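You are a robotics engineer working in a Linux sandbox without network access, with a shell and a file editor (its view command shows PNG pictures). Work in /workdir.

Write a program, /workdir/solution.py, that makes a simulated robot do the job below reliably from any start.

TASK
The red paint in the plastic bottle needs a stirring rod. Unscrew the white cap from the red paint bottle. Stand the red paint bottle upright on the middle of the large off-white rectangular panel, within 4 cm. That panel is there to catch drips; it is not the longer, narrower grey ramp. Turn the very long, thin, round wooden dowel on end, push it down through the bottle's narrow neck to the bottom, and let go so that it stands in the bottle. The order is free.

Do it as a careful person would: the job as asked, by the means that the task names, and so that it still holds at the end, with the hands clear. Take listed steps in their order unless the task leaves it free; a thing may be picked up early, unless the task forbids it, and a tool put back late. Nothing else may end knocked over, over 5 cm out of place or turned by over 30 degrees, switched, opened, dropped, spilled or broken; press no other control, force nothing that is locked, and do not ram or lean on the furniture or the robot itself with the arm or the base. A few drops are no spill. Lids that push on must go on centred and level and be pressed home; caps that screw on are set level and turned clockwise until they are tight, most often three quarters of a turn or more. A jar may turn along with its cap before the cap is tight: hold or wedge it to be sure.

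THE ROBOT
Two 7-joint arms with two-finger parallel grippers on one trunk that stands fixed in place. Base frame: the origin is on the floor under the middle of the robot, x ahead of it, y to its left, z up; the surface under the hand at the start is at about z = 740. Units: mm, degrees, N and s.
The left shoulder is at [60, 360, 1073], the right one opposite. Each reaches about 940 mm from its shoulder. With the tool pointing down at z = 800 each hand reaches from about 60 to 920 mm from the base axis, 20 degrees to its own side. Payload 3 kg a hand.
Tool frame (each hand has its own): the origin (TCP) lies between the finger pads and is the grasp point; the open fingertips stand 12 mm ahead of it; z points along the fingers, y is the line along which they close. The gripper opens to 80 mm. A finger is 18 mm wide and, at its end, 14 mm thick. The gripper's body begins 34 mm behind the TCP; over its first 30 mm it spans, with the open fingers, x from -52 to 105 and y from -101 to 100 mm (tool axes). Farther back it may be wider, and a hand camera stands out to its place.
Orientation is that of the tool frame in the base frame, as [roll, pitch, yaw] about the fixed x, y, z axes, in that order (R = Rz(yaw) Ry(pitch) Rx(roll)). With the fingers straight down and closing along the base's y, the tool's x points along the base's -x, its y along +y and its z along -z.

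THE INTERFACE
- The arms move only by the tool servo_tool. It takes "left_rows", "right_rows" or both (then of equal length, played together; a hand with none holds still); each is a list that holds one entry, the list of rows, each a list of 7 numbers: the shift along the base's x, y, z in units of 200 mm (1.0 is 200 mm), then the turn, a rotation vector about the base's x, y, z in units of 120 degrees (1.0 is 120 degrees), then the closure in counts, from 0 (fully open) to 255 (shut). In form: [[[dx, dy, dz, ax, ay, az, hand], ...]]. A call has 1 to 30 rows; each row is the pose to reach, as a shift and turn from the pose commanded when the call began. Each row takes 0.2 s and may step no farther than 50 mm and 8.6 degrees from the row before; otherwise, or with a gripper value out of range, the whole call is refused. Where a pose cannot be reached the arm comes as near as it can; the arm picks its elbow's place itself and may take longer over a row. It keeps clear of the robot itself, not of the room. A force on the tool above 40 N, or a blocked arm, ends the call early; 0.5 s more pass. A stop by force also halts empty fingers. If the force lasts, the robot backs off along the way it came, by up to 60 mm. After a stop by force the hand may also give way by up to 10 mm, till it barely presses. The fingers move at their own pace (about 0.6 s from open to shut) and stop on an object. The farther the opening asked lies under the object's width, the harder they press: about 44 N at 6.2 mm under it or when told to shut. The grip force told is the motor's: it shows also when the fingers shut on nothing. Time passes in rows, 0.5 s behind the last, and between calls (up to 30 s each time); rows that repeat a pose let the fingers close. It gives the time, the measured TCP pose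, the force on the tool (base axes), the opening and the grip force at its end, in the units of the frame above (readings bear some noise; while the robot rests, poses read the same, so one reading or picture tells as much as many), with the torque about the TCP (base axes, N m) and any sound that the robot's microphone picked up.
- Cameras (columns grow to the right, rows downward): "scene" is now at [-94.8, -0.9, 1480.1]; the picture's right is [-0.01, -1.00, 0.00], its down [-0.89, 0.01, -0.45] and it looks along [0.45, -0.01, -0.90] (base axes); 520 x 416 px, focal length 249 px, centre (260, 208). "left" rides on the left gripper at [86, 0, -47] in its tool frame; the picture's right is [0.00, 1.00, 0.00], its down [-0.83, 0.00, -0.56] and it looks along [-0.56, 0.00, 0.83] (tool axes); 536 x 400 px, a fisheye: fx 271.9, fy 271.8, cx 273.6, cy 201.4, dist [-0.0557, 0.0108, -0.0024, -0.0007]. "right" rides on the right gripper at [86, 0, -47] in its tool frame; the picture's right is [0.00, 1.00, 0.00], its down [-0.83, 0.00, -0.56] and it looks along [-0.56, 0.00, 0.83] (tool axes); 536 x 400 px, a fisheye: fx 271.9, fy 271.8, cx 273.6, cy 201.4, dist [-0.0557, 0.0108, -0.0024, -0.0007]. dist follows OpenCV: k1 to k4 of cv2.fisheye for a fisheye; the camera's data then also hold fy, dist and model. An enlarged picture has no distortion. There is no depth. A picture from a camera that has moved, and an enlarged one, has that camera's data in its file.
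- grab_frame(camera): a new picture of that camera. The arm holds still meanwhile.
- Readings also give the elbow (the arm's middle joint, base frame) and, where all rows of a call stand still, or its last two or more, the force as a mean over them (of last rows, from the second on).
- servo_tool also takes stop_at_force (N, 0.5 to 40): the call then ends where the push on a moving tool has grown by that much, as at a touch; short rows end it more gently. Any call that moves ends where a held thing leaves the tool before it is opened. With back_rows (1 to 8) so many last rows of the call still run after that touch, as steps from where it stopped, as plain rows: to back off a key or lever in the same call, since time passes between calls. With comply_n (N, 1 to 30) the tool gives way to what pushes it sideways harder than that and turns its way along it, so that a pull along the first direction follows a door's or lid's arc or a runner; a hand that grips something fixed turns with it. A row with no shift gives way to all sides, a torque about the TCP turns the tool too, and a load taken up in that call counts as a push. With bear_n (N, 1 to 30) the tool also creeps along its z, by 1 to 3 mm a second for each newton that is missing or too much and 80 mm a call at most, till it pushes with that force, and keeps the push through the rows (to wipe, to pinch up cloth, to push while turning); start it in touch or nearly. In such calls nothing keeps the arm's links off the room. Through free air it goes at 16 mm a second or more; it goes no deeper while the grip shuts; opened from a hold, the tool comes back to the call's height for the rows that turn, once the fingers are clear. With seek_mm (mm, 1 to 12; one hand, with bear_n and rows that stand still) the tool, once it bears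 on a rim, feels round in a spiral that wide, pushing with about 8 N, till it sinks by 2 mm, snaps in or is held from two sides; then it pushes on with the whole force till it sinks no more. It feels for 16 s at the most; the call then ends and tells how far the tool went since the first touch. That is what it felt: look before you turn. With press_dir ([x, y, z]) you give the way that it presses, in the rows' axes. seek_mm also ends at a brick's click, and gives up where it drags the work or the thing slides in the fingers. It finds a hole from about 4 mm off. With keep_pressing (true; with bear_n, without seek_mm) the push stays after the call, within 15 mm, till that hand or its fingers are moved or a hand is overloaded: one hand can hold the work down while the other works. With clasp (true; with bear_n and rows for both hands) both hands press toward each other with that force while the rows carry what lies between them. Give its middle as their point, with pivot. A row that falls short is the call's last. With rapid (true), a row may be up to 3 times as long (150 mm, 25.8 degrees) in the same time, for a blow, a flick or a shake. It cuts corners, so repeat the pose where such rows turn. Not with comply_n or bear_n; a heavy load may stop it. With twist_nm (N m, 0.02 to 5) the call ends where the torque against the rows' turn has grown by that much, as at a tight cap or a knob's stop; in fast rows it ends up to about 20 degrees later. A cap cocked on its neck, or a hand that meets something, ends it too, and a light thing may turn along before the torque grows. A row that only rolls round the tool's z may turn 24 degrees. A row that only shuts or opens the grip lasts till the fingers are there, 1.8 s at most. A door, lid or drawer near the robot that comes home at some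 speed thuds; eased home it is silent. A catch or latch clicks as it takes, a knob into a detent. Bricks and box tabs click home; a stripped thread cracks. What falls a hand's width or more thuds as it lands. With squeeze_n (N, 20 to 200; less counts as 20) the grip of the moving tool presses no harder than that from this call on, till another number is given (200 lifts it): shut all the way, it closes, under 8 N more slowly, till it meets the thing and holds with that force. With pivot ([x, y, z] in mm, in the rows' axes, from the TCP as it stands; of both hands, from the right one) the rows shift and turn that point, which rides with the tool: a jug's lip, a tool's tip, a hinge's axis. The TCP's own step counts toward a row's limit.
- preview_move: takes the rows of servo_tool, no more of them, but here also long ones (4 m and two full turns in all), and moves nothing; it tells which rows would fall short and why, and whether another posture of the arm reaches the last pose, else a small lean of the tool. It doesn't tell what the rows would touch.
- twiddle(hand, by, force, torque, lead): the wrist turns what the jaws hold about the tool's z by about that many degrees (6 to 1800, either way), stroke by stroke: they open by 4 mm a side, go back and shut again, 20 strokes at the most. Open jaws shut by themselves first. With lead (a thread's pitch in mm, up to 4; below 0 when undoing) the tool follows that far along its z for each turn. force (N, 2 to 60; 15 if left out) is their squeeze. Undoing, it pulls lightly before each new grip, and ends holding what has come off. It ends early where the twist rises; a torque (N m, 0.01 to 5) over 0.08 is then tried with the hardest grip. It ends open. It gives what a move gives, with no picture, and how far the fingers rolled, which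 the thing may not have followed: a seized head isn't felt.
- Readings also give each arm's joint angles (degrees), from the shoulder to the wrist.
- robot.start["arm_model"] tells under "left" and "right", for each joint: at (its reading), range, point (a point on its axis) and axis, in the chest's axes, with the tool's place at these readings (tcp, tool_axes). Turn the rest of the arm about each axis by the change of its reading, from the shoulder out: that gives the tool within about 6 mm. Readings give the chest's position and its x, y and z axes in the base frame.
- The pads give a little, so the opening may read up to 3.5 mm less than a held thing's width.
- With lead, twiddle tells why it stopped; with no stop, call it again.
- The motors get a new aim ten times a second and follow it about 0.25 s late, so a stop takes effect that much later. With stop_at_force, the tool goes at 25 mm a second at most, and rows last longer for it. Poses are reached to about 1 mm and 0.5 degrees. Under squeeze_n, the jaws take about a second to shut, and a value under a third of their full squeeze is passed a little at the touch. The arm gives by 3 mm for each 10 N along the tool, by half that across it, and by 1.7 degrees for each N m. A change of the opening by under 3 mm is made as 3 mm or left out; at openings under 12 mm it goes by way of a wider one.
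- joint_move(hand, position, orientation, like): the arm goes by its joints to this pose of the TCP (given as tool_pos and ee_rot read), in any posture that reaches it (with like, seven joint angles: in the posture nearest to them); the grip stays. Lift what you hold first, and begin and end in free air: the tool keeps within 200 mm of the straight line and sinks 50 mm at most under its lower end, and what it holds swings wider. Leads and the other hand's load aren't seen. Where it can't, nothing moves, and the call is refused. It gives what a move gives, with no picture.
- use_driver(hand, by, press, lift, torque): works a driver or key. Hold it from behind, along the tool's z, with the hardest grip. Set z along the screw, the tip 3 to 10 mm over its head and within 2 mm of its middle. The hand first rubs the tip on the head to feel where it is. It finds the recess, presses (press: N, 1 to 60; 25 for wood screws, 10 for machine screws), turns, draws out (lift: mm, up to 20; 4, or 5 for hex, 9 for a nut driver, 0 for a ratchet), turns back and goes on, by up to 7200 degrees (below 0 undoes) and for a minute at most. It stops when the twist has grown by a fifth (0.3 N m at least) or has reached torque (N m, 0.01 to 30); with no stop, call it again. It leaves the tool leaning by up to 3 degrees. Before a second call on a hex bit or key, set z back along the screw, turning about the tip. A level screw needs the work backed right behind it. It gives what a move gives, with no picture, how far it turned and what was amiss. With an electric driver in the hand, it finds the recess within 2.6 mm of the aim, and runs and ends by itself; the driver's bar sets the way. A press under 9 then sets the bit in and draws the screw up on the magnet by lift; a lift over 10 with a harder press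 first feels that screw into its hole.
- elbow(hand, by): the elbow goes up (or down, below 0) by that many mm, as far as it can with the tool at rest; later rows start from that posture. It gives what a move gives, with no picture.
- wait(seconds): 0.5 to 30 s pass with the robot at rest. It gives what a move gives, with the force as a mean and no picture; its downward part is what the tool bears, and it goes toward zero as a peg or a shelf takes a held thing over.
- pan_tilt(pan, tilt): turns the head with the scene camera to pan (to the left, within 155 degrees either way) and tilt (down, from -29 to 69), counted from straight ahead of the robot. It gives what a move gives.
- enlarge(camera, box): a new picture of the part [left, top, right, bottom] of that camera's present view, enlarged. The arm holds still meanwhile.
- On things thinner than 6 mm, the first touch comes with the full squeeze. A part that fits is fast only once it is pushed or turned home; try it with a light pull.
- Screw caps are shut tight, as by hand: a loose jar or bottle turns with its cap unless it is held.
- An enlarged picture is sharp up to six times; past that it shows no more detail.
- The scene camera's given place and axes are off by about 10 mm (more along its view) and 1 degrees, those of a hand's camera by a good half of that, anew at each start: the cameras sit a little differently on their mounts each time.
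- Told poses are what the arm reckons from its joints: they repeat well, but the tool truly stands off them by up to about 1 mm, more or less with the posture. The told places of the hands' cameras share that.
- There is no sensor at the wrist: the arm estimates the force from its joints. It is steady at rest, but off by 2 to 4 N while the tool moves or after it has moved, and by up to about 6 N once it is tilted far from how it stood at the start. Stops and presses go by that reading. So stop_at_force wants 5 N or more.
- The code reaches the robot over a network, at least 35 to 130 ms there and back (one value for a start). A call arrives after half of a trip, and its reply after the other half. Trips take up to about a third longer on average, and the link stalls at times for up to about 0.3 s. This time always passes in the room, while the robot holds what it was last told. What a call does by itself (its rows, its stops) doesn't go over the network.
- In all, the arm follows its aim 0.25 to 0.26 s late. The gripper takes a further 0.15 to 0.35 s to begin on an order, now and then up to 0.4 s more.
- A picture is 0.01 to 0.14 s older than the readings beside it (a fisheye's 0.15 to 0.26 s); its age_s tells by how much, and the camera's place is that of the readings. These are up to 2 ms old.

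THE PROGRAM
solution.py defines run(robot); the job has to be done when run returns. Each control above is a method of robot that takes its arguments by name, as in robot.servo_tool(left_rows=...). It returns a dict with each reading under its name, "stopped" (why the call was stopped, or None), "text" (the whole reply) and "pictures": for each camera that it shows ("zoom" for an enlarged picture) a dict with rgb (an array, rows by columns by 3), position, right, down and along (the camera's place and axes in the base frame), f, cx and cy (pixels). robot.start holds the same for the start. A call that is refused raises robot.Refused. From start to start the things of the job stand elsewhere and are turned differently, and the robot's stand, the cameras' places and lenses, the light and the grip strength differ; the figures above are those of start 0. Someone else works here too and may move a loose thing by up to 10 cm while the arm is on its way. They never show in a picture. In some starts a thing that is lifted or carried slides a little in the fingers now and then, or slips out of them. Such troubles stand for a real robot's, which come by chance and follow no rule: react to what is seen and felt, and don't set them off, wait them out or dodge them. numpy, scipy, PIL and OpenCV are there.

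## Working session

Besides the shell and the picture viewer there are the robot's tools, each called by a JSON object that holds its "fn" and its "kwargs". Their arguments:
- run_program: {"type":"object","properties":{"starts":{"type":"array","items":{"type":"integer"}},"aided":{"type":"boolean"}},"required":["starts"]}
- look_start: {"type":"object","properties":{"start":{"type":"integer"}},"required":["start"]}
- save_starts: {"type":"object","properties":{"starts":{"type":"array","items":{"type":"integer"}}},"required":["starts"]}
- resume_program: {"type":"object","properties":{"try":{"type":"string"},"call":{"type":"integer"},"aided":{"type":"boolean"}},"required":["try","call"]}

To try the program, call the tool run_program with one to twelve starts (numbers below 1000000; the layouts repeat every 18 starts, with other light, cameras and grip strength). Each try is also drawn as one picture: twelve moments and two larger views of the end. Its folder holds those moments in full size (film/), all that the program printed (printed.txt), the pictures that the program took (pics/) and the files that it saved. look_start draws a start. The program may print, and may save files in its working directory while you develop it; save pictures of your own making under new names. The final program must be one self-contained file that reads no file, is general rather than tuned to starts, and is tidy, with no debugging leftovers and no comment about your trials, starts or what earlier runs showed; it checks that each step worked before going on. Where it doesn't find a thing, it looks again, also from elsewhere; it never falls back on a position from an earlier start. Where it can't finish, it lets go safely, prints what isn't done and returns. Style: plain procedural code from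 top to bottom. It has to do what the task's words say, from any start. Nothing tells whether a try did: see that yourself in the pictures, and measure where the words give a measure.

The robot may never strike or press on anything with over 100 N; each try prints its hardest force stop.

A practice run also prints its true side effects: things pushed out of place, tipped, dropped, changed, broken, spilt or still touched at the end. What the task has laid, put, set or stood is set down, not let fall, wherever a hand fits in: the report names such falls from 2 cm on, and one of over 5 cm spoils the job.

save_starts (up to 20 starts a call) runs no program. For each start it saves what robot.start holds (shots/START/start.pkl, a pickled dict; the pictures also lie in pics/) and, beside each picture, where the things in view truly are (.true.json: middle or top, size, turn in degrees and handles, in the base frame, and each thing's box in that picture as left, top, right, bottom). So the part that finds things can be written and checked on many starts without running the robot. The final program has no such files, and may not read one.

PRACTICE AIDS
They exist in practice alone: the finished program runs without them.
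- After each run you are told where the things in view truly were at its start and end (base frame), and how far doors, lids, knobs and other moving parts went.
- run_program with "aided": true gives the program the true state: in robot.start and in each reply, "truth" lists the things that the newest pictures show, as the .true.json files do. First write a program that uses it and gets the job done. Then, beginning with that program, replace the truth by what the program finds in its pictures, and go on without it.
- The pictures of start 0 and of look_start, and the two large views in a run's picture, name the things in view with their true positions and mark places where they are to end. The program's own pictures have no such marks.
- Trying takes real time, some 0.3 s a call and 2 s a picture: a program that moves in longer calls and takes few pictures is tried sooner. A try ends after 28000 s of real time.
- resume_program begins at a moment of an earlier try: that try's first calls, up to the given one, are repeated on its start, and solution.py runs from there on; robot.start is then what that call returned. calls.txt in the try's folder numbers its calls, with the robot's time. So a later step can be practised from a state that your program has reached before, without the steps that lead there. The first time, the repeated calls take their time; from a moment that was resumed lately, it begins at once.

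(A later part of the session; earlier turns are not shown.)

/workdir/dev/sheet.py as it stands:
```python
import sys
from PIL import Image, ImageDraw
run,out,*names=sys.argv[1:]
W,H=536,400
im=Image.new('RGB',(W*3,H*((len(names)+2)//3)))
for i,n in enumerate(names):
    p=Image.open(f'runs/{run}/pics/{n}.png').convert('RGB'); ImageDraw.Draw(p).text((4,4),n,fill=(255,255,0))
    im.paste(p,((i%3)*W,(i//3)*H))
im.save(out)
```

```bash
cd /workdir && sed -n 1,420p solution.py
```

```text
"""Open the red paint bottle, stand the dowel in it and put it on the off-white panel.

The right hand brings the closed bottle to a clear spot that both arms reach. There the left hand
holds its body from the side while the right unscrews the cap, sets it down, and pushes the dowel
in. The left hand then carries the bottle to the panel.

Units are mm and degrees, in the base frame. A hand's attitude is a heading and a dip: dip 90 has the
fingers straight down with the camera toward the heading, dip 0 has them level with the camera on top.
"""
from types import SimpleNamespace

import cv2
import numpy as np
from scipy.spatial.transform import Rotation

BENCH, BENCH_COLOUR = 740.0, (32.0, 29.5, 27.0)
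PANEL_LENGTH, PANEL_WIDTH, PANEL_THICKNESS = 160.0, 100.0, 8.0
DOWEL_LENGTH, DOWEL_RADIUS = 281.0, 2.5
BODY_RADIUS, CAP_RADIUS = 32.0, 15.0
SHOULDER, CAP_RIM, MOUTH, CAP_TOP = 88.0, 108.0, 133.0, 136.0   # heights above the bottle's base

# The bottle from the base up, as cones: (height, radius, height, radius, look).
OTHER, RED, WHITE = 0, 1, 2
OPEN_BOTTLE = [(0, 32, 9, 32, RED), (9, 32, 75, 32, OTHER), (75, 32, 84, 32, RED), (84, 32, 103, 13, RED),
               (103, 15, 105.5, 15, OTHER), (105.5, 12, MOUTH, 12, RED)]
CLOSED_BOTTLE = OPEN_BOTTLE[:4] + [(103, 15, CAP_TOP, 15, WHITE)]

# The part of the bench that is searched, and the part where both arms reach well: x from, x to, y from, y to.
AREA = (200.0, 920.0, -640.0, 860.0)
SHARED = (390.0, 580.0, -90.0, 160.0)
MAP_STEP = 2.0
UP = np.array([0.0, 0.0, 1.0])

# Places from which each hand looks down on the bench, and the headings from which it looks at the cap.
VIEW_HEIGHT = 1165.0
VIEWS = {"left": [(390, 400), (470, 200), (450, 620), (320, 300)],
         "right": [(390, -150), (470, -40), (470, -300), (320, -220)]}
PARKED = {"left": (390, 600), "right": (390, -330)}
CAP_HEADINGS = {"left": (215, 170, 125), "right": (145, 190, 235)}
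RIGHT_SHOULDER, RIGHT_REACH = (60.0, -360.0), 750.0

# Heights of the grasp point above the bottle's base. A level hand passes under the one that twists the cap at
# LOW_GRIP, and clears the panel at BODY_GRIP.
HOVER, TWIST_GRIP, CAP_GRIP, BODY_GRIP, LOW_GRIP = 175.0, 129.0, 121.0, 62.0, 58.0
CARRY_HEIGHT = BENCH + PANEL_THICKNESS + 8
FINGERTIP = 12.0

# The cap is twisted with the fingers aslant, so that its ribs do not wedge in the grooves of their pads.
TWIST_DIP = 102.0

# The room that a step needs, as discs: (map, toward the hand's heading, to its left, radius).
BOTTLE_ROOM = [("specks", 0, 0, 40), ("specks", 0, -45, 30), ("specks", -55, 0, 38), ("tall", -65, 0, 108),
               ("tall", -170, 0, 70)]
CAP_ROOM = [("specks", 0, 0, 38), ("things", 0, 35, 22), ("things", 0, -35, 22), ("tall", 0, 0, 55),
            ("tall", 90, 0, 35)]
PICK_ROOM = [("things", 0, 25, 16), ("things", 0, -25, 16), ("tall", 0, 78, 32), ("tall", 0, -78, 32),
             ("tall", 85, 0, 60), ("tall", -25, 0, 36)]

# The hand with its wrist, as boxes in the tool's axes: (x from, x to, y from, y to, z from, z to).
HAND_BOXES = [(-14, 14, -58, 58, -36, 14), (-26, 26, -106, 106, -105, -30), (-56, 110, -34, 34, -110, -34),
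              (-56, 75, -60, 60, -200, -100)]


class Setback(Exception):
    """A step did not come out as it should."""


def expect(condition, trouble):
    if not condition:
        raise Setback(trouble)


# ---------------------------------------------------------------- pictures

def point(xy, z):
    return np.array([xy[0], xy[1], z], float)


def toward(heading):
    return np.array([np.cos(np.radians(heading)), np.sin(np.radians(heading))])


def heading_of(way):
    return np.degrees(np.arctan2(way[1], way[0])) % 360


def distance(a, b):
    """Distance over the bench, heights aside."""
    return float(np.hypot(a[0] - b[0], a[1] - b[1]))


def ramp(value, low, high):
    return np.clip((value - low) / (high - low), 0, 1)


def project(pic, points):
    """Pixel (column, row) of points of the base frame."""
    axes = np.array([pic["right"], pic["down"], pic["along"]])
    x, y, z = np.moveaxis((np.asarray(points, float) - pic["position"]) @ axes.T, -1, 0)
    if pic.get("model") == "fisheye":
        off_axis = np.hypot(x, y) + 1e-9
        angle = np.arctan2(off_axis, z)
        capped = np.minimum(angle, 1.3)
        scale = angle * np.polyval([*pic["dist"][::-1], 1], capped ** 2) / off_axis
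    else:
        scale = 1 / np.maximum(z, 1.0)
    return np.stack([pic["cx"] + pic["f"] * scale * x, pic["cy"] + pic.get("fy", pic["f"]) * scale * y], -1)


def sample(pic, layer, points):
    """Values of a layer of the picture at a 2-D array of points; 0 where they are out of view."""
    return cv2.remap(layer, project(pic, points).astype(np.float32), None, cv2.INTER_LINEAR)


def grid(z, step):
    """The searched area as an array of points at height z; rows go with x, columns with y."""
    x, y = np.meshgrid(np.arange(AREA[0], AREA[1], step), np.arange(AREA[2], AREA[3], step), indexing="ij")
    return np.dstack([x, y, np.full_like(x, z)])


def useful_pixels(pic):
    """All of a picture but a hand camera's rim and the hand's own fingers."""
    rows, columns = np.indices(pic["rgb"].shape[:2])
    if pic.get("model") != "fisheye":
        return np.ones(rows.shape, bool)
    return (np.hypot(columns - pic["cx"], rows - pic["cy"]) < 0.94 * pic["f"]) & (rows < 258)


def colour_table(pic):
    """A look-up table that takes out a camera's colour cast and brightness, judged by the dark bench."""
    points = grid(BENCH, 5.0)
    x, y = points[..., 0], points[..., 1]
    shown = sample(pic, useful_pixels(pic).astype(np.float32), points) > 0.99
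    colours = sample(pic, pic["rgb"], points)[shown & (abs(x - 520) < 100) & (abs(y - 150) < 450)]
    value = colours.mean(1)
    bench = colours[value < 2.2 * np.percentile(value, 15)].mean(0)
    levels = np.arange(256)
    light = np.where(levels < 11, levels / 3295, ((levels + 14) / 269) ** 2.4)
    gains = np.interp(BENCH_COLOUR, levels, light) / np.interp(bench, levels, light)
    return np.interp(np.outer(light, gains), light, levels).astype(np.float32)[None]


def add_colours(pic, table):
    """Adds layers from 0 to 1 that tell how much each pixel looks like each material."""
    rgb = cv2.GaussianBlur(cv2.LUT(pic["rgb"], table), (0, 0), 0.7)
    r, g, b = np.moveaxis(rgb, -1, 0)
    value, seen = rgb.mean(2), useful_pixels(pic)
    dull = seen & (r < 1.5 * b + 4) & (b < 1.2 * r + 4) & (value < 75)
    bench = float(np.median(value[dull])) if dull.sum() > 500 else 30.0
    pic["smooth"] = rgb
    pic["seen"] = seen.astype(np.float32)
    pic["red"] = ramp((r - 1.6 * g) / (r + 25), 0.1, 0.35) * ramp((b - g) / (r + 25), -0.01, 0.05)
    pic["white"] = ramp(rgb.min(2) / bench, 2.2, 3.2) * ramp(rgb.min(2) / (rgb.max(2) + 1), 0.6, 0.72)
    pic["wood"] = ramp(g / bench, 1.5, 2.3) * ramp((g - b) / (g + 10), 0.1, 0.18) * ramp(g / (r + 1), 0.66, 0.74)
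    grey = (r < 1.6 * b + 3) & (rgb.max(2) < 1.25 * r + 4)
    pic["bare"] = (grey & (0.38 * bench < value) & (value < 2.3 * bench)).astype(np.float32)
    return pic


def fill_hull(image, pixels, value):
    hull = cv2.convexHull(np.round(np.clip(pixels, -2000, 2000) * 16).astype(np.int32))
    cv2.fillConvexPoly(image, hull, value, cv2.LINE_8, 4)


def large_patches(mask, least):
    """The mask without its patches of fewer than least cells."""
    _, labels, stats, _ = cv2.connectedComponentsWithStats(mask.astype(np.uint8))
    return mask & (stats[labels, cv2.CC_STAT_AREA] >= least)


def climb(score, start, steps, halvings):
    """Pattern search for the highest score; steps holds the directions to try, at full size."""
    best, top = np.array(start, float), score(np.array(start, float))
    for size in 0.5 ** np.arange(halvings + 1):
        for _ in range(25):
            before = top
            for step in steps:
                for trial in (best + size * step, best - size * step):
                    value = score(trial)
                    if value > top:
                        best, top = trial, value
                        break
            if top == before:
                break
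    return best, top


# ---------------------------------------------------------------- finding the bottle

def draw_bottle(pic, base, shape, margin=0.0):
    """The upright bottle as the camera would see it: an image of RED, WHITE, and OTHER elsewhere.

    With a margin the whole outline is filled."""
    circle = np.c_[toward(np.arange(0, 360, 10)).T, np.zeros(36)]
    image = np.zeros(pic["red"].shape, np.uint8)
    for low, low_radius, high, high_radius, look in shape:
        rims = np.r_[circle * (low_radius + margin) + low * UP, circle * (high_radius + margin) + high * UP]
        fill_hull(image, project(pic, base + rims), 1 if margin else look)
    return image


def fit_bottle(pic, base, shape, height=False):
    """Moves the bottle's drawing onto the picture. Returns its base and a match up to 1."""
    evidence = {RED: 2 * pic["red"] - 1, WHITE: 2 * pic["white"] - 1}

    def score(guess):
        image = draw_bottle(pic, guess, shape)
        return sum(cv2.sumElems(cv2.bitwise_and(layer, layer, mask=cv2.compare(image, look, cv2.CMP_EQ)))[0]
                   for look, layer in evidence.items())

    steps = list(4 * np.eye(3)[:2])
    if height:
        sight = base + SHOULDER * UP - pic["position"]
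        steps += [4 * UP, 6 * sight / np.linalg.norm(sight)]
    best, top = climb(score, base, steps, 4)
    return best, top / max(np.count_nonzero(draw_bottle(pic, best, shape)), 150)


def find_bottle(pic, shape, near=None):
    """The base of the standing bottle, anywhere on the bench or near a former base; None if it does not show."""
    step = 3.0
    base_height = BENCH if near is None else near[2]
    points = grid(base_height + SHOULDER, step)
    red = (sample(pic, pic["red"], points) > 0.5).astype(np.uint8)
    red = cv2.morphologyEx(red, cv2.MORPH_OPEN, np.ones((3, 3), np.uint8))
    count, labels, stats, _ = cv2.connectedComponentsWithStats(red)
    best, top = None, 0.5 if near is None else 0.3
    for blob in range(1, count):
        if 800 < stats[blob, cv2.CC_STAT_AREA] * step ** 2 < 9000:
            guess = point(points[labels == blob].mean(0), base_height)
            if near is None or distance(guess, near) < 160:
                base, match = fit_bottle(pic, guess, shape)
                if match > top:
                    best, top = base, match
    return best


# ---------------------------------------------------------------- finding the panel

def beyond_panel(x, y, heading):
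    """How far points lie outside a panel with its middle at the origin; below 0 inside."""
    c, s = toward(heading)
    return np.maximum(abs(c * x + s * y) - PANEL_LENGTH / 2, abs(c * y - s * x) - PANEL_WIDTH / 2)


def find_panel(pic, hidden, least):
    """The panel's middle and heading, or None.

    hidden marks pixels where something may cover it; least is the share of it that has to show."""
    step = 4.0
    known = pic["seen"] * (hidden == 0)
    points = grid(BENCH + PANEL_THICKNESS / 2, step)
    evidence = sample(pic, (2 * pic["white"] - 1) * known, points)
    known = sample(pic, known, points)
    x, y = np.mgrid[-27:28, -27:28] * step
    best, top = None, least
    for heading in range(0, 180, 4):
        out = beyond_panel(x, y, heading)
        inside, around = ramp(-out, 0, step), ramp(out, 0, step) * (out < 14)
        template = (inside / inside.sum() - around / around.sum()).astype(np.float32) / 2
        score = cv2.filter2D(evidence, -1, template, borderType=cv2.BORDER_CONSTANT)
        cell = np.unravel_index(score.argmax(), score.shape)
        possible = cv2.filter2D(known, -1, abs(template), borderType=cv2.BORDER_CONSTANT)[cell]
        if score[cell] > max(top, 0.75 * possible):
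            best, top = (points[cell][:2], heading), score[cell]
    return best


def find_whole_panel(pic):
    return find_panel(pic, pic["red"] > 0.5, 0.7)


# ---------------------------------------------------------------- finding the dowel

def wooden_lines(pic, shortest):
    """Thin straight pieces of wood lying on the bench, each as its two ends. Specks may join them, not end them."""
    step = 1.5
    points = grid(BENCH + DOWEL_RADIUS, step)
    rgb = sample(pic, pic["smooth"], points).astype(np.uint8)
    stands_out = cv2.absdiff(rgb, cv2.medianBlur(rgb, 15)).max(2) > 18
    mask = stands_out & (sample(pic, pic["wood"], points) > 0.4)
    found = cv2.HoughLinesP(mask.astype(np.uint8), 1, np.pi / 360, int(0.4 * shortest / step),
                            minLineLength=0.5 * shortest / step, maxLineGap=8)
    cloud, solid = points[mask][:, :2], large_patches(mask, 16)[mask]
    lines = []
    for column_a, row_a, column_b, row_b in [] if found is None else found.reshape(-1, 4):
        a, b = points[row_a, column_a, :2], points[row_b, column_b, :2]
        for _ in range(4):
            middle, along = (a + b) / 2, (b - a) / np.linalg.norm(b - a)
            reach = (cloud - middle) @ along
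            band = np.flatnonzero(abs((cloud - middle) @ [-along[1], along[0]]) < 5)
            band = band[np.argsort(reach[band])]
            piece = np.r_[0, np.cumsum(np.diff(reach[band]) > 14)]
            near = cloud[band[(piece == piece[abs(reach[band]).argmin()]) & solid[band]]]
            if len(near) < 16:
                break
            middle = near.mean(0)
            along = np.linalg.svd(near - middle, full_matrices=False)[2][0]
            reach = (near - middle) @ along
            a, b = middle + reach.min() * along, middle + reach.max() * along
            if distance(a, b) < 0.5 * shortest:
                break
        if distance(a, b) >= shortest and 2 < len(near) * step ** 2 / distance(a, b) < 9.5:
            lines.append((a, b))
    return lines


def find_dowel(pic):
    """The two ends of the lying dowel, the one farther right first; None unless all of it shows."""
    lines = [sorted(line, key=lambda end: end[1]) for line in wooden_lines(pic, DOWEL_LENGTH - 22)
             if distance(*line) < DOWEL_LENGTH + 22]
    return min(lines, key=lambda line: abs(distance(*line) - DOWEL_LENGTH), default=None)


def find_hanging_dowel(pic, other, ahead):
    """Heading and slope from the level left camera to the dowel's lowest visible point, and the angle that its
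    thickness takes up; or None.

    It is looked for around the heading ahead; other is the same view with the dowel elsewhere."""
    step = 0.2
    slope, heading = np.mgrid[0.3:-0.8:-0.004, ahead - 22:ahead + 22:step]
    points = pic["position"] + np.dstack([*toward(heading), slope])
    bright = other["smooth"] > np.percentile(other["smooth"], 70)
    gain = np.median(pic["smooth"][bright] / other["smooth"][bright])
    now, before = sample(pic, pic["smooth"], points), gain * sample(pic, other["smooth"], points)
    r, g, b = np.moveaxis(now, -1, 0)
    mask = (abs(now - before) > 8 + 0.2 * before).any(2) & (g > 1.15 * b) & (g > 0.5 * r)
    mask = cv2.morphologyEx(mask.astype(np.uint8), cv2.MORPH_OPEN, np.ones((5, 5), np.uint8))
    mask = cv2.morphologyEx(mask, cv2.MORPH_CLOSE, np.ones((15, 1), np.uint8))
    _, labels, stats, _ = cv2.connectedComponentsWithStats(mask)
    for blob in 1 + np.argsort(-stats[1:, cv2.CC_STAT_HEIGHT]):
        rows, columns = np.nonzero(labels == blob)
        widths = np.bincount(rows)[rows]
        width = np.sort(widths)[len(widths) // 2]
        hangs_from_above = rows[0] < 12 or now[rows[0] - 12, columns[0]].max() < 15
        if hangs_from_above and rows[-1] - rows[0] > 12 and 5 < width < 110:
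            clean = abs(widths - width) < 0.15 * width + 1
            line = np.polyfit(rows[clean], heading[0, columns[clean]], 1)
            return np.polyval(line, rows[-1]), slope[rows[-1], 0], width * step
    return None


# ---------------------------------------------------------------- free room on the bench

def cell(places):
    """Row and column of the bench's map."""
    first, last = np.reshape(AREA, (2, 2)).T
    return ((np.clip(places, first, last - MAP_STEP) - first) / MAP_STEP).round().astype(int)


def map_bench(views, dowel, low_things):
    """Distances from each cell of the searched area to the nearest speck, thing and possibly tall thing.

    views pairs pictures with a mask of pixels to leave out. low_things lists discs (middle, radius).
    The dowel and what lies beyond the bench's near edge count as specks only."""
    points = grid(BENCH, MAP_STEP)
    taken, known = np.zeros((2, *points.shape[:2]), bool)
    for pic, left_out in views:
        taken |= sample(pic, pic["seen"] * (1 - pic["bare"]) * (left_out == 0), points) > 0.5
        known |= sample(pic, pic["seen"], points) > 0.5
    edge = np.argmax((known & ~taken).sum(1) > 0.6 * known.sum(1))
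    taken |= ~known
    specks = large_patches(taken, 8)
    things = cv2.morphologyEx(taken.astype(np.uint8), cv2.MORPH_OPEN, np.ones((6, 6), np.uint8))
    things[:edge + 5] = 0
    ends = [tuple(cell(end)[::-1].tolist()) for end in dowel]
    things = cv2.line(things, *ends, 0, int(44 / MAP_STEP)) > 0
    tall = things.copy()
    for middle, radius in low_things:
        tall &= np.linalg.norm(points[..., :2] - middle[:2], axis=2) > radius
    return {name: MAP_STEP * cv2.distanceTransform((~mask).astype(np.uint8), cv2.DIST_L2, 5)
            for name, mask in (("specks", specks), ("things", things), ("tall", tall))}


def spare_room(maps, places, heading, needs):
    """By how much a hand with this heading stays clear at each place; below 0 where it does not fit."""
    spare = np.inf
    for name, ahead, aside, radius in needs:
        rows, columns = cell(places + ahead * toward(heading) + aside * toward(heading + 90)).T
        spare = np.minimum(spare, maps[name][rows, columns] - radius)
    return spare


def choose_place(maps, bounds, wish, needs):
    """The place within bounds that has room to spare and lies nearest to the wish."""
    places = np.mgrid[bounds[0]:bounds[1]:5, bounds[2]:bounds[3]:5].reshape(2, -1).T
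    spare = spare_room(maps, places, 270, needs)
    best = np.argmax(np.minimum(spare, 18) - 0.12 * np.linalg.norm(places - wish, axis=1))
    expect(spare[best] > -15, "there is no clear place on the bench")
    return places[best]


# ---------------------------------------------------------------- moving and looking

def attitude(heading, dip):
    (c, s), (level, down) = toward(heading), toward(dip)
    x, z = np.array([c * down, s * down, level]), np.array([c * level, s * level, -down])
    return Rotation.from_matrix(np.c_[x, np.cross(z, x), z])


def position(job, hand):
    return np.array(job.reading[hand + "_tool_pos"], float)


def orientation(job, hand):
    return Rotation.from_euler("xyz", job.reading[hand + "_ee_rot"], degrees=True)


def gap(job, hand):
    return job.reading[hand + "_finger_gap"]


def start_job(robot):
    """Everything the program keeps track of. For each arm that is the pose it was last told to take."""
    job = SimpleNamespace(robot=robot, reading=robot.start, arms={}, bottle=None, panel=None, dowel=None,
                          dowel_home=None, maps=None, spot=None, cap=None, cap_turned=False, empty_neck=None,
                          tables={camera: colour_table(pic) for camera, pic in robot.start["pictures"].items()})
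    for hand in ("left", "right"):
        job.arms[hand] = SimpleNamespace(
            position=position(job, hand), orientation=orientation(job, hand), closure=0,
```

```bash
cd /workdir && sed -n 420,780p solution.py
```

```text
            position=position(job, hand), orientation=orientation(job, hand), closure=0,
            heading=heading_of(orientation(job, hand).apply([1, 0, 0])), dip=90.0,
            camera_error=None,   # how far off the hand's camera places things, in the tool's axes
            rest=None,           # while it holds something: its height with that thing on the bench
            way_back=[])         # while it holds something: the poses that lead back to where that was
    return job


def move(job, hand, target, heading=None, dip=None, speed=45.0, guard=None):
    """Moves a hand along a straight line, at up to speed mm a row.

    With a guard (N) the move may end at a touch, and tells whether it did; any other stop is a setback."""
    arm = job.arms[hand]
    start = np.r_[arm.position, arm.heading, arm.dip]
    change = np.r_[target, arm.heading if heading is None else heading, arm.dip if dip is None else dip] - start
    if abs(change).max() < 0.3:
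        return False
    steps = max(np.linalg.norm(change[:3]) / speed, np.linalg.norm(change[3:]) / 7.5, 1.0)
    steps *= 1 if guard else np.pi / 2
    calls = int(np.ceil(steps / 30))
    shares = np.linspace(0, 1, int(np.ceil(steps / calls)) + 1)
    shares = shares if guard else (1 - np.cos(np.pi * shares)) / 2
    options = {"stop_at_force": guard} if guard else {}
    for call in range(calls):
        poses = start + np.outer(call + shares, change / calls)
        turns = Rotation.concatenate([attitude(*pose[3:]) for pose in poses])
        rows = np.c_[(poses[:, :3] - arm.position) / 200,
                     (turns * arm.orientation.inv()).as_rotvec(degrees=True) / 120]
        rows = [row + [arm.closure] for row in rows[1:].tolist()]
        job.reading = job.robot.servo_tool(**{hand + "_rows": [rows]}, **options)
        arm.position, arm.orientation, (arm.heading, arm.dip) = poses[-1, :3], turns[-1], poses[-1, 3:]
        stopped = job.reading["stopped"]
        misses = np.degrees((turns * orientation(job, hand).inv()).magnitude())
        if stopped or np.linalg.norm(position(job, hand) - arm.position) > 10 or misses[-1] > 5:
            arm.position, arm.orientation = position(job, hand), orientation(job, hand)
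            arm.heading, arm.dip = poses[misses.argmin(), 3:]
            expect(stopped, f"the {hand} hand does not reach its place")
            expect("left the tool" not in stopped, f"the {hand} hand lost what it held")
            expect(guard, f"the {hand} hand met something")
            return True
    return False


def lift_elbow(job):
    """Takes the right elbow back up if it has swung outward, where wrist and forearm could meet a tall thing."""
    if job.reading["right_elbow"][1] < RIGHT_SHOULDER[1] - 70:
        job.reading = job.robot.elbow(hand="right", by=250)


def grip(job, hand, opening):
    """Takes the fingers to this opening. A stop by force halts them, and then they are told again."""
    arm = job.arms[hand]
    closure = int(round(255 * (1 - min(opening, 80) / 80)))
    if closure == arm.closure:
        return
    arm.closure = closure
    for _ in range(3):
        job.reading = job.robot.servo_tool(**{hand + "_rows": [[[0, 0, 0, 0, 0, 0, closure]]]})
        if not job.reading["stopped"]:
            return
        arm.position, arm.orientation = position(job, hand), orientation(job, hand)


def holds(job, hand):
    """Whether something keeps the fingers from closing as far as they were told to."""
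    return gap(job, hand) > 80 * (1 - job.arms[hand].closure / 255) + 1.5


def grasp(job, hand, radius, rest, what):
    """Shuts the hand on a round thing, which rests on the bench with the hand at the height rest.

    The fingers are told to close only as far as their full force needs, lest they shoot it out past their tips."""
    width = 2 * radius
    grip(job, hand, max(width - 12, 0))
    expect(holds(job, hand) and width - 4 < gap(job, hand) < width + 2.5, f"the hand missed the {what}")
    job.arms[hand].rest = rest


def release(job, hand):
    """Loosens the grip first, so that the thing settles between the fingers, then opens."""
    width = gap(job, hand)
    grip(job, hand, width + 5)
    grip(job, hand, width + 24)
    job.arms[hand].rest, job.arms[hand].way_back = None, []


def touch_down(job, hand, expected, lowest=-14.0):
    """Lowers the hand till two stops in a row agree. Returns its height, which counts from the expected one.

    It goes no lower than lowest, counted in the same way."""
    xy = job.arms[hand].position[:2]
    for above, speed in ((8, 3.0), (2.5, 1.0)):
        if position(job, hand)[2] > expected + above + 1:
            move(job, hand, point(xy, expected + above), speed=speed, guard=6)
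    last = np.inf
    for _ in range(8):
        touched = move(job, hand, point(xy, expected + lowest), speed=0.5, guard=5)
        height = position(job, hand)[2]
        if not touched or last - height < 1:
            break
        last = height
    return height - expected


def withdraw(job, hand):
    """Takes the open hand back the way its fingers point, and up."""
    arm = job.arms[hand]
    if arm.dip > 45:
        move(job, hand, point(arm.position, max(arm.position[2], BENCH + HOVER)), speed=30)
    elif arm.position[2] < 1080:
        back = point(-toward(arm.heading), 0)
        move(job, hand, arm.position + 55 * back + 10 * UP, speed=20)
        move(job, hand, point(arm.position + 30 * back, 1090), dip=40)


def let_go(job, hand):
    """Sets down whatever the hand holds, opens it and takes it clear."""
    arm = job.arms[hand]
    while arm.way_back and holds(job, hand):
        move(job, hand, *arm.way_back.pop(), speed=30)
    if arm.rest is not None and holds(job, hand):
        touch_down(job, hand, arm.rest)
    if arm.closure > 0:
        release(job, hand)
    withdraw(job, hand)


def look(job, hand):
    """A new picture of a hand's camera, with the camera's known error taken out."""
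    pic = dict(job.robot.grab_frame(camera=hand)["pictures"][hand])
    error = job.arms[hand].camera_error
    pic["position"] = np.array(pic["position"]) - (0 if error is None else orientation(job, hand).apply(error))
    return add_colours(pic, job.tables[hand])


def go_high(job, hand, place):
    """Takes the hand high above this place, fingers down."""
    arm = job.arms[hand]
    if arm.position[2] < 1040:
        move(job, hand, point(arm.position, 1060))
    move(job, hand, point(place, VIEW_HEIGHT), 180, 90)


def search(job, hands, finder, what, first=None):
    """Looks down from one place after another till finder finds something. Returns that and the picture."""
    for hand in hands:
        for place in ([] if first is None else [first]) + VIEWS[hand]:
            go_high(job, hand, place)
            pic = look(job, hand)
            found = finder(pic)
            if found is not None:
                return found, pic
        go_high(job, hand, PARKED[hand])
    raise Setback(f"the {what} is not to be seen")


def look_from_head(job, target, reach):
    """An enlarged picture of the head's camera that shows reach mm around the target."""
    camera = job.robot.start["pictures"]["scene"]
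    sight = target - camera["position"]
    job.robot.pan_tilt(pan=float(np.degrees(np.arctan2(sight[1], sight[0]))),
                       tilt=float(np.degrees(np.arctan2(-sight[2], np.hypot(*sight[:2])))))
    half = camera["f"] * reach / np.linalg.norm(sight)
    box = [camera["cx"] - 1.25 * half, camera["cy"] - half, camera["cx"] + 1.25 * half, camera["cy"] + half]
    reply = job.robot.enlarge(camera="scene", box=[int(round(edge)) for edge in box])
    return add_colours(dict(reply["pictures"]["zoom"]), job.tables["scene"])


def draw_arm(job, hand, pic, image):
    """Marks in image the pixels that this hand and its forearm may cover."""
    def corners(box):
        return np.array(np.meshgrid(box[:2], box[2:4], box[4:])).reshape(3, -1).T

    for box in HAND_BOXES:
        fill_hull(image, project(pic, position(job, hand) + orientation(job, hand).apply(corners(box))), 1)
    wrist = position(job, hand) + orientation(job, hand).apply([30, 0, -230])
    around = corners((-85, 85) * 3)
    fill_hull(image, project(pic, np.r_[wrist + around, job.reading[hand + "_elbow"] + around]), 1)
    return image


# ---------------------------------------------------------------- the bench

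def find_closed_bottle(pic):
    return find_bottle(pic, CLOSED_BOTTLE)


def off_panel(job, place):
    """How far this place lies outside the panel; below 0 on it."""
    middle, heading = job.panel
    return beyond_panel(*(place[:2] - middle), heading)


def floor_at(job, place):
    """The height that a thing stands on at this place."""
    return BENCH + PANEL_THICKNESS * (off_panel(job, place) < 0)


def survey(job):
    """Finds the three things and chooses the spot where the bottle is to be opened."""
    views, bottles = [], []
    for hand in ("left", "right"):
        go_high(job, hand, VIEWS[hand][0])
        pic = look(job, hand)
        base = find_closed_bottle(pic)
        bottles += [] if base is None else [(distance(base, pic["position"]), base)]
        views.append((pic, 0 if base is None else draw_bottle(pic, base, CLOSED_BOTTLE, margin=7)))
    (left, _), (right, _) = views
    job.panel = (find_whole_panel(left) or find_whole_panel(right)
                 or search(job, ("left", "right"), find_whole_panel, "panel")[0])
    job.dowel = job.dowel_home = find_dowel(right) or search(job, ("right", "left"), find_dowel, "dowel")[0]
    job.bottle = (min(bottles, key=lambda seen: seen[0])[1] if bottles
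                  else search(job, ("right", "left"), find_closed_bottle, "bottle")[0])
    job.maps = map_bench(views, job.dowel, [(job.panel[0], 120)])
    job.spot = choose_place(job.maps, SHARED, (480, 40), BOTTLE_ROOM)


# ---------------------------------------------------------------- moving the bottle

def measure_camera(job, hand, base):
    """Sees the bottle from three headings, which parts the camera's error from the bottle's place."""
    arm = job.arms[hand]
    blocks, places = [], []
    for heading in CAP_HEADINGS[hand]:
        move(job, hand, base + HOVER * UP, heading)
        seen, match = fit_bottle(look(job, hand), base, CLOSED_BOTTLE, height=True)
        expect(match > 0.55, "the bottle is no longer under the hand")
        blocks.append(np.c_[np.eye(3)[:, :2], orientation(job, hand).as_matrix()])
        places.append(seen - base[2] * UP)
    blocks, places = np.vstack(blocks), np.concatenate(places)
    solution = np.linalg.lstsq(blocks, places, rcond=None)[0]
    misfit = (blocks @ solution - places).reshape(3, 3)
    expect(abs(misfit[:, :2]).max() < 2 and abs(solution[2:]).max() < 35, "the bottle moved while it was measured")
    arm.camera_error = solution[2:]
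    return point(solution, base[2])


def see_bottle(job, hand, shape, within):
    """Updates the place of the standing bottle from close by; it has to be about where it was."""
    base, match = fit_bottle(look(job, hand), job.bottle, shape)
    moved = distance(base, job.bottle)
    if match > 0.5:
        job.bottle = base
    expect(match > 0.5 and moved < within, "the bottle is not where it was")


def hover_over_cap(job, hand):
    """Brings the open hand over the cap from above, and measures where the bottle stands."""
    arm = job.arms[hand]
    grip(job, hand, 80)
    heading = CAP_HEADINGS[hand][0 if arm.camera_error is None else -1]
    move(job, hand, point(arm.position, max(arm.position[2], 1000)))
    move(job, hand, point(job.bottle, 1000), heading, 90)
    base = find_closed_bottle(look(job, hand))
    if base is None:
        job.bottle = search(job, (hand,), find_closed_bottle, "bottle")[0]
        raise Setback("the bottle has been moved")
    job.bottle = point(base, floor_at(job, base))
    if arm.camera_error is None:
        job.bottle = measure_camera(job, hand, job.bottle)
    else:
        move(job, hand, job.bottle + HOVER * UP)
        see_bottle(job, hand, CLOSED_BOTTLE, 15)


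def set_down(job, hand):
    """Lowers the held bottle till it stands, and lets go of it."""
    floor = floor_at(job, job.bottle)
    above = touch_down(job, hand, job.arms[hand].rest - BENCH + floor)
    job.bottle = point(job.bottle, floor)
    expect(abs(above) < 5, "the bottle does not stand where it should")
    release(job, hand)


def carry(job, hand, shape, target):
    """Takes the held bottle slowly and low to above the target, watching it in the fingers after each stride.

    The strides are short where it could catch on the panel's edge. Where it has slid and there is level ground
    under it, it is set down and gripped anew."""
    arm = job.arms[hand]
    height, radius, what = (CAP_GRIP, CAP_RADIUS, "cap") if arm.dip > 45 else (BODY_GRIP, BODY_RADIUS, "bottle")
    edge_from, edge_to = -15, BODY_RADIUS + 12
    for _ in range(70):
        way, outside = target[:2] - job.bottle[:2], off_panel(job, job.bottle)
        if np.linalg.norm(way) < 4:
            return
        over_edge = edge_from < outside < edge_to and job.bottle[2] > BENCH + 3
        if arm.position[2] - job.bottle[2] > height + 7 and not over_edge:
            set_down(job, hand)
            see_bottle(job, hand, shape, 15)
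            move(job, hand, job.bottle + height * UP, speed=8)
            grasp(job, hand, radius, BENCH + height, what)
            continue
        stride = 60 if outside < edge_from else np.clip(outside - edge_to, 12, 60)
        way *= 0 if job.bottle[2] < CARRY_HEIGHT - 6 else min(1, stride / np.linalg.norm(way))
        hold = job.bottle - arm.position
        job.bottle = point(job.bottle[:2] + way, CARRY_HEIGHT)
        move(job, hand, job.bottle - hold, speed=7)
        base, match = fit_bottle(look(job, hand), job.bottle, shape, height=True)
        expect(match > 0.45 and holds(job, hand), "the bottle slipped out of the fingers")
        job.bottle, arm.rest = base, BENCH + arm.position[2] - base[2]
    raise Setback("the bottle keeps sliding in the fingers")


def bring_bottle(job):
    """Carries the bottle by its cap to the spot, with the right hand if that reaches it.

    Ends with the right hand open over the cap."""
    hand, other = ("right", "left") if distance(job.bottle, RIGHT_SHOULDER) < RIGHT_REACH else ("left", "right")
    go_high(job, other, PARKED[other])
    hover_over_cap(job, hand)
    if distance(job.bottle, job.spot) > 12:
        move(job, hand, job.bottle + HOVER * UP)
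        move(job, hand, job.bottle + CAP_GRIP * UP, speed=14)
        see_bottle(job, hand, CLOSED_BOTTLE, 4)
        grasp(job, hand, CAP_RADIUS, BENCH + CAP_GRIP, "cap")
        carry(job, hand, CLOSED_BOTTLE, job.spot)
        set_down(job, hand)
        grip(job, hand, 80)
        withdraw(job, hand)
    if hand == "left":
        go_high(job, hand, PARKED[hand])
        hover_over_cap(job, "right")
    else:
        see_bottle(job, hand, CLOSED_BOTTLE, 15)
    expect(distance(job.bottle, job.spot) < 20, "the bottle is not at the spot")


def take_by_body(job, eye, shape, height):
    """The left hand comes in level from the left and shuts on the bottle; eye is the hand that watches."""
    grip(job, "left", 80)
    move(job, "left", point(job.bottle + (0, 200, 0), 1080), 270, 55)
    move(job, "left", job.bottle + (0, 130, 160), 270, 0)
    move(job, "left", job.bottle + (0, 70, height + 12), speed=30)
    see_bottle(job, eye, shape, 12)
    move(job, "left", job.bottle + (0, 50, height + 10), speed=15)
    move(job, "left", job.bottle + (0, 0, height + 10), speed=12)
    move(job, "left", job.bottle + height * UP, speed=8)
    grasp(job, "left", BODY_RADIUS, BENCH + height, "bottle")
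    see_bottle(job, eye, shape, 5)


def hold_bottle(job):
    bring_bottle(job)
    take_by_body(job, "right", CLOSED_BOTTLE, LOW_GRIP)


# ---------------------------------------------------------------- the cap

def neck_shows(job):
    """Whether the left camera sees the bare neck. The bottle's known place then tells that camera's error."""
    arm = job.arms["left"]
    base, match = fit_bottle(look(job, "left"), job.bottle, OPEN_BOTTLE, height=True)
    shows = match > 0.72 and np.linalg.norm(base - job.bottle) < 29
    if shows:
        known = 0 if arm.camera_error is None else arm.camera_error
        arm.camera_error = known + orientation(job, "left").inv().apply(base - job.bottle)
    return shows


def unscrew_cap(job):
```

```bash
cd /workdir && sed -n 780,1110p solution.py
```

```text
def unscrew_cap(job):
    """Turns the cap anticlockwise stroke by stroke, till it follows a light pull, and lifts it off.

    A cap that has been turned before may lie loose on the neck, so it gets a pull before any further turn."""
    move(job, "right", job.bottle + HOVER * UP, 235, TWIST_DIP)
    grip(job, "right", 60)
    place = job.bottle + TWIST_GRIP * UP
    for stroke in range(14):
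        move(job, "right", place, 235, speed=12)
        grasp(job, "right", CAP_RADIUS, None, "cap")
        if stroke > 0 or not job.cap_turned:
            place, job.cap_turned = place + 0.8 * UP, True
            move(job, "right", place, 305)
        before = position(job, "right")[2]
        move(job, "right", place + 5 * UP, speed=3)
        if position(job, "right")[2] - before > 3.4:
            move(job, "right", place + 38 * UP, speed=8)
            expect(holds(job, "right"), "the cap slipped out of the fingers")
            return
        move(job, "right", place)
        grip(job, "right", 42)
    raise Setback("the cap does not come off")


def cap_stands(job):
    """Whether the cap reaches down to the bench on the side of the right camera."""
    pic = look(job, "right")
    across = point(job.cap, BENCH) + [[(aside, -6, 0) for aside in range(-30, 31)]]
    value = sample(pic, pic["smooth"], across).mean(2)
    return np.count_nonzero(value > 2 * np.percentile(value, 20)) > 14


def lower_cap_over_neck(job):
    """Lowers the held cap onto the bottle; if it lands on the mouth's rim, the hand feels round for the neck."""
    arm = job.arms["right"]
    arm.rest = job.bottle[2] + TWIST_GRIP + 3
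    if touch_down(job, "right", arm.rest) > 8:
        job.reading = job.robot.servo_tool(right_rows=[[[0, 0, 0, 0, 0, 0, arm.closure]]],
                                           bear_n=6, seek_mm=5, press_dir=[0, 0, -1])
        arm.position, arm.orientation = position(job, "right"), orientation(job, "right")


def put_cap_down(job):
    """Stands the cap on the bench. If it clings to a finger, it goes back over the neck, which strips it off."""
    arm = job.arms["right"]
    x, y = job.bottle[:2]
    job.cap = choose_place(job.maps, (x - 120, x + 120, y - 200, y - 104), (x - 20, y - 110), CAP_ROOM)
    over_neck, over_bench = (arm.position, arm.heading), (point(job.cap, arm.position[2]), 270)
    move(job, "right", *over_bench, speed=30)
    arm.rest = BENCH + TWIST_GRIP - CAP_RIM
    move(job, "right", point(job.cap, arm.rest + 22), speed=30)
    touch_down(job, "right", arm.rest)
    release(job, "right")
    move(job, "right", arm.position + 16 * UP, speed=8)
    if not cap_stands(job):
        move(job, "right", arm.position - 15 * UP, speed=4, guard=10)
        grasp(job, "right", CAP_RADIUS, arm.position[2], "cap")
        move(job, "right", *over_bench, speed=30)
        move(job, "right", *over_neck, speed=30)
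        lower_cap_over_neck(job)
        raise Setback("the cap clings to a finger")
    withdraw(job, "right")


def remove_cap(job):
    if not (job.cap_turned and neck_shows(job)):
        unscrew_cap(job)
        put_cap_down(job)
        expect(neck_shows(job), "the cap is still on the bottle")


# ---------------------------------------------------------------- the dowel

def choose_dowel_grip(job, pic, ends, offsets):
    """Place, heading and offset from the dowel's middle of a grip with room for the hand.

    The hand heads for one of the given ends, which becomes the top."""
    low_things = [(job.panel[0], 120)] + ([] if job.cap is None else [(job.cap, 45)])
    maps = map_bench([(pic, 0)], job.dowel, low_things)
    choices = []
    for end in ends:
        heading = 100 + (heading_of(end - np.mean(job.dowel, 0)) - 100) % 360
        if heading < 400:
            places = end - np.outer(DOWEL_LENGTH / 2 - offsets, toward(heading))
            spare = spare_room(maps, places, heading, PICK_ROOM)
            scores = np.minimum(spare, 25) - 0.2 * abs(offsets - 50) - 0.02 * heading
            best = scores.argmax()
            choices.append((scores[best], places[best], heading, offsets[best]))
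    score, *choice = max(choices, key=lambda choice: choice[0])
    expect(score > -55, "there is no room for the hand at the dowel")
    return choice


def see_dowel(job, place, heading, within):
    """A close look at the dowel, which has to pass within so many mm of this place.

    Returns the nearest place on it, its heading, and how far it shows from there toward that heading."""
    lines, pieces = wooden_lines(look(job, "right"), 60), []
    for a, b in sorted(lines, key=lambda line: -distance(*line)):
        turn = (heading_of(a - b) - heading + 90) % 180 - 90
        along = toward(heading + turn)
        nearest = a + ((place - a) @ along) * along
        first, last = sorted(np.array([a - place, b - place]) @ along)
        if abs(turn) < 14 and distance(nearest, place) < within and first < 80 and last > -80:
            pieces.append((nearest, heading + turn, last))
    expect(pieces, "the dowel is not where it was")
    places, headings, reaches = zip(*pieces)
    return places[0], headings[0], max(reaches)


def pinch_dowel(job, place, heading, offset):
    """Pinches the dowel with the fingertips just clear of the bench, and lifts it a little."""
    rest, top = BENCH + FINGERTIP, DOWEL_LENGTH / 2 - offset
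    grip(job, "right", 30)
    move(job, "right", point(place, 1020), heading)
    move(job, "right", point(place, 880))
    lift_elbow(job)
    place, heading, reach = see_dowel(job, place, heading, 25)
    shift = reach - top
    if reach > 95:  # the end may lie outside the picture
        shift = max(shift, 0)
    expect(abs(shift) < 30, "the dowel is not where it was")
    place = place + shift * toward(heading)
    move(job, "right", point(place, rest + 14), heading, speed=25)
    place, heading, reach = see_dowel(job, place, heading, 8)
    expect(reach > min(top, 85) - 25, "the dowel has been moved along its length")
    move(job, "right", point(place, rest + 9), heading, speed=10)
    expect(touch_down(job, "right", rest, lowest=1.0) < 3, "the fingers do not get down to the dowel")
    see_dowel(job, place, heading, 7)
    grasp(job, "right", DOWEL_RADIUS, rest, "dowel")
    move(job, "right", point(place, rest + 28), speed=8)
    go_on_with_dowel(job, point(place, 930), heading, 90)


def look_for_dowel(job):
    grip(job, "right", 80)
    job.dowel, pic = search(job, ("right",), find_dowel, "dowel", np.mean(job.dowel, 0) - (40, 0))
    return pic


def pick_dowel(job):
    """Takes the dowel a little off its middle. Returns the length below the grip.

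    If it has come to lean on the bottle or the left hand, it is first taken by its lower end and laid back."""
    pic = look_for_dowel(job)
    x, y = (np.linspace(*job.dowel, 30) - job.bottle[:2]).T
    if np.any((abs(x) < 110) & (y > -BODY_RADIUS)):
        pinch_dowel(job, *choose_dowel_grip(job, pic, job.dowel[:1], np.array([115.0, 120.0])))
        job.dowel = right_end, left_end = job.dowel_home
        heading = heading_of(right_end - left_end)
        move(job, "right", point(right_end - 25 * toward(heading), 930), heading, speed=30)
        job.arms["right"].way_back = [(point(job.arms["right"].position, BENCH + 50), heading, 90)]
        let_go(job, "right")
        pic = look_for_dowel(job)
    place, heading, offset = choose_dowel_grip(job, pic, job.dowel, np.arange(20.0, 105.0, 5.0))
    pinch_dowel(job, place, heading, offset)
    return DOWEL_LENGTH / 2 + offset


def go_on_with_dowel(job, target, heading, dip, speed=30):
    """Moves the hand with the dowel, and notes the way back."""
    arm = job.arms["right"]
    arm.way_back.append((arm.position, arm.heading, arm.dip))
    move(job, "right", target, heading, dip, speed=speed)
    lift_elbow(job)
    expect(holds(job, "right"), "the dowel slipped out of the fingers")


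def measure_tip(job, tip):
    """Hangs the dowel left and right of the neck, in the left camera's view; if it does not show, at other places.

    tip is where its lower end should be, from the hand; returns where it is."""
    eye, home = look(job, "left")["position"], job.arms["right"].position
    for sides in ([-31, 31], [-26, 37], [-37, 26]):
        headings, pics, hands = heading_of(job.bottle - eye) + np.array(sides), [], []
        for heading in headings:
            station = point(eye[:2] + 125 * toward(heading), job.bottle[2] + MOUTH - 18)
            move(job, "right", station - tip, speed=25)
            pics.append(look(job, "left"))
            hands.append(position(job, "right"))
            move(job, "right", home, speed=25)
        sights = [find_hanging_dowel(*view) for view in zip(pics, pics[::-1], headings)]
        if all(sights) or not holds(job, "right"):
            break
    job.empty_neck = pics[-1]
    expect(all(sights), "the dowel's lower end is not to be seen")
    (a, b), ((heading_a, slope_a, _), (heading_b, slope_b, _)) = eye - np.array(hands), sights
    reach_a, reach_b = np.linalg.solve(np.c_[toward(heading_a), -toward(heading_b)], (b - a)[:2])
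    return point(a[:2] + reach_a * toward(heading_a), min(a[2] + reach_a * slope_a, b[2] + reach_b * slope_b))


def dowel_in_neck(job, thinnest=0.0):
    """Whether the left camera sees the dowel rise out of the neck.

    thinnest is how thick it has to look at least; one that passes behind the neck looks thinner than it is."""
    if job.empty_neck is None:
        return False
    pic = look(job, "left")
    eye, away = pic["position"], distance(pic["position"], job.bottle)
    sight = find_hanging_dowel(pic, job.empty_neck, heading_of(job.bottle - eye))
    if sight is None:
        return False
    heading, slope, angle = sight
    low = eye + away * point(toward(heading), slope)
    return (distance(low, job.bottle) < 12 and abs(low[2] - job.bottle[2] - MOUTH) < 8
            and away * np.radians(angle) > thinnest)


def insert_dowel(job):
    """Turns the dowel on end, pushes it down to the bottle's bottom and lets go."""
    arm = job.arms["right"]
    length = pick_dowel(job)
    pinch = np.array([0, FINGERTIP - DOWEL_RADIUS, 0])
    tip = pinch - length * UP
    mouth = job.bottle + MOUTH * UP
    beside = mouth + (0, -105, 30)
    go_on_with_dowel(job, point(beside, 980), 90, 75)
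    go_on_with_dowel(job, beside - tip, 90, 0)

    tip = measure_tip(job, tip)
    dip = np.degrees(np.arctan2(tip[1] - pinch[1], -tip[2]))
    expect(abs(dip) < 25 and abs(tip[0]) < 15 and 150 < -tip[2] < length + 45, "the dowel has shifted in the fingers")
    tip = (attitude(90, dip) * attitude(90, 0).inv()).apply(tip)
    go_on_with_dowel(job, beside - tip, 90, dip)
    go_on_with_dowel(job, mouth + 30 * UP - tip, 90, dip, speed=20)
    arm.way_back.append((arm.position, 90, dip))
    move(job, "right", mouth - 25 * UP - tip, speed=3, guard=10)
    expect(dowel_in_neck(job, 1.8 * DOWEL_RADIUS), "the dowel has missed the neck")
    above = touch_down(job, "right", job.bottle[2] + 3.5 - tip[2])
    expect(-12 < above < 50 and holds(job, "right"), "the dowel did not reach the bottle's bottom")
    release(job, "right")
    withdraw(job, "right")


def stand_dowel(job):
    if not dowel_in_neck(job):
        insert_dowel(job)
        expect(dowel_in_neck(job), "the dowel does not stand in the bottle")


# ---------------------------------------------------------------- the panel

def see_panel_from_head(job):
    """The panel under or near the carried bottle, whose known place tells the head camera's error."""
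    pic = look_from_head(job, point(job.bottle, BENCH + 30), 210)
    seen = find_bottle(pic, OPEN_BOTTLE, job.bottle)
    if seen is None:
        return None
    pic["position"] = pic["position"] + job.bottle - seen
    hidden = draw_arm(job, "left", pic, draw_bottle(pic, job.bottle, OPEN_BOTTLE, margin=5))
    return find_panel(pic, hidden, 0.25)


def see_from_above(job):
    """Finds the panel and the open bottle anew, with the left hand high above them."""
    def find_both(pic):
        base = find_bottle(pic, OPEN_BOTTLE, point(job.bottle, floor_at(job, job.bottle)))
        if base is None:
            return None
        panel = find_panel(pic, draw_bottle(pic, base, OPEN_BOTTLE, margin=5), 0.5)
        return panel and (base, panel)

    above = (job.bottle[:2] + job.panel[0]) / 2 - (60, 0)
    (base, job.panel), _ = search(job, ("left",), find_both, "upright bottle with the panel", above)
    job.bottle = point(base, floor_at(job, base))


def place_bottle(job):
    """Stands the bottle on the panel's middle, and checks that from above."""
    if job.arms["left"].rest is None:
        see_from_above(job)
        take_by_body(job, "left", OPEN_BOTTLE, BODY_GRIP)
    for _ in range(3):
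        carry(job, "left", OPEN_BOTTLE, job.panel[0])
        seen = see_panel_from_head(job)
        if seen is None or not 20 < distance(seen[0], job.panel[0]) < 140:
            break
        job.panel = seen
    set_down(job, "left")
    withdraw(job, "left")
    see_from_above(job)
    expect(distance(job.bottle, job.panel[0]) < 25, "the bottle is not on the panel's middle")


# ---------------------------------------------------------------- the job

# What is to be done, how, which hands let go before another attempt, how many attempts there are,
# and whether the later steps need it.
STEPS = [("finding the things", survey, (), 2, True),
         ("taking hold of the bottle", hold_bottle, ("left", "right"), 6, True),
         ("taking off the cap", remove_cap, ("right",), 5, True),
         ("standing the dowel in the bottle", stand_dowel, ("right",), 6, False),
         ("standing the bottle on the panel", place_bottle, ("left",), 5, True)]


def free_hands(job, hands):
    for hand in hands:
        for _ in range(3):
            try:
                let_go(job, hand)
                break
            except (Setback, job.robot.Refused):
                continue


def attempt(job, step, hands, attempts):
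    """Does a step, starting it afresh after a setback. Tells whether it worked in the end."""
    for _ in range(attempts):
        try:
            step(job)
            return True
        except (Setback, job.robot.Refused) as setback:
            print(f"Setback: {setback}.")
            free_hands(job, hands)
    return False


def run(robot):
    job = start_job(robot)
    undone = [name for name, *_ in STEPS]
    for name, step, hands, attempts, needed in STEPS:
        if attempt(job, step, hands, attempts):
            undone.remove(name)
        elif needed:
            free_hands(job, ("right", "left"))
            break
    if undone:
        print(f"Not done: {', '.join(undone)}.")
    else:
        print("The open bottle stands on the panel with the dowel in it.")
```

```bash
cd /workdir && ls runs/089_start895/pics | grep png$ | tr '\n' ' '; cat runs/089_start895/printed.txt; python dev/sheet.py 089_start895 /tmp/s.png 125_left 153_left 156_left 162_left 215_left 226_left
```

```text
000_left.png 000_right.png 000_scene.png 002_left.png 004_right.png 008_left.png 010_left.png 013_left.png 015_left.png 019_left.png 022_left.png 025_left.png 031_left.png 035_left.png 038_left.png 040_left.png 043_left.png 045_left.png 061_right.png 063_right.png 065_right.png 068_right.png 073_right.png 080_right.png 123_right.png 125_left.png 130_right.png 134_right.png 137_right.png 142_right.png 151_left.png 153_left.png 156_left.png 162_left.png 179_left.png 184_right.png 188_right.png 190_right.png 196_right.png 204_left.png 206_left.png 209_left.png 215_left.png 226_left.png 228_left.png 230_left.png 232_left.png 234_left.png 237_left.png 239_left.png 241_left.png 243_left.png 245_left.png 247_left.png 249_left.png 251_left.png 253_left.png 256_left.png 258_left.png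 260_zoom.png 270_left.png Setback: the dowel has missed the neck.
The open bottle stands on the panel with the dowel in it.
```

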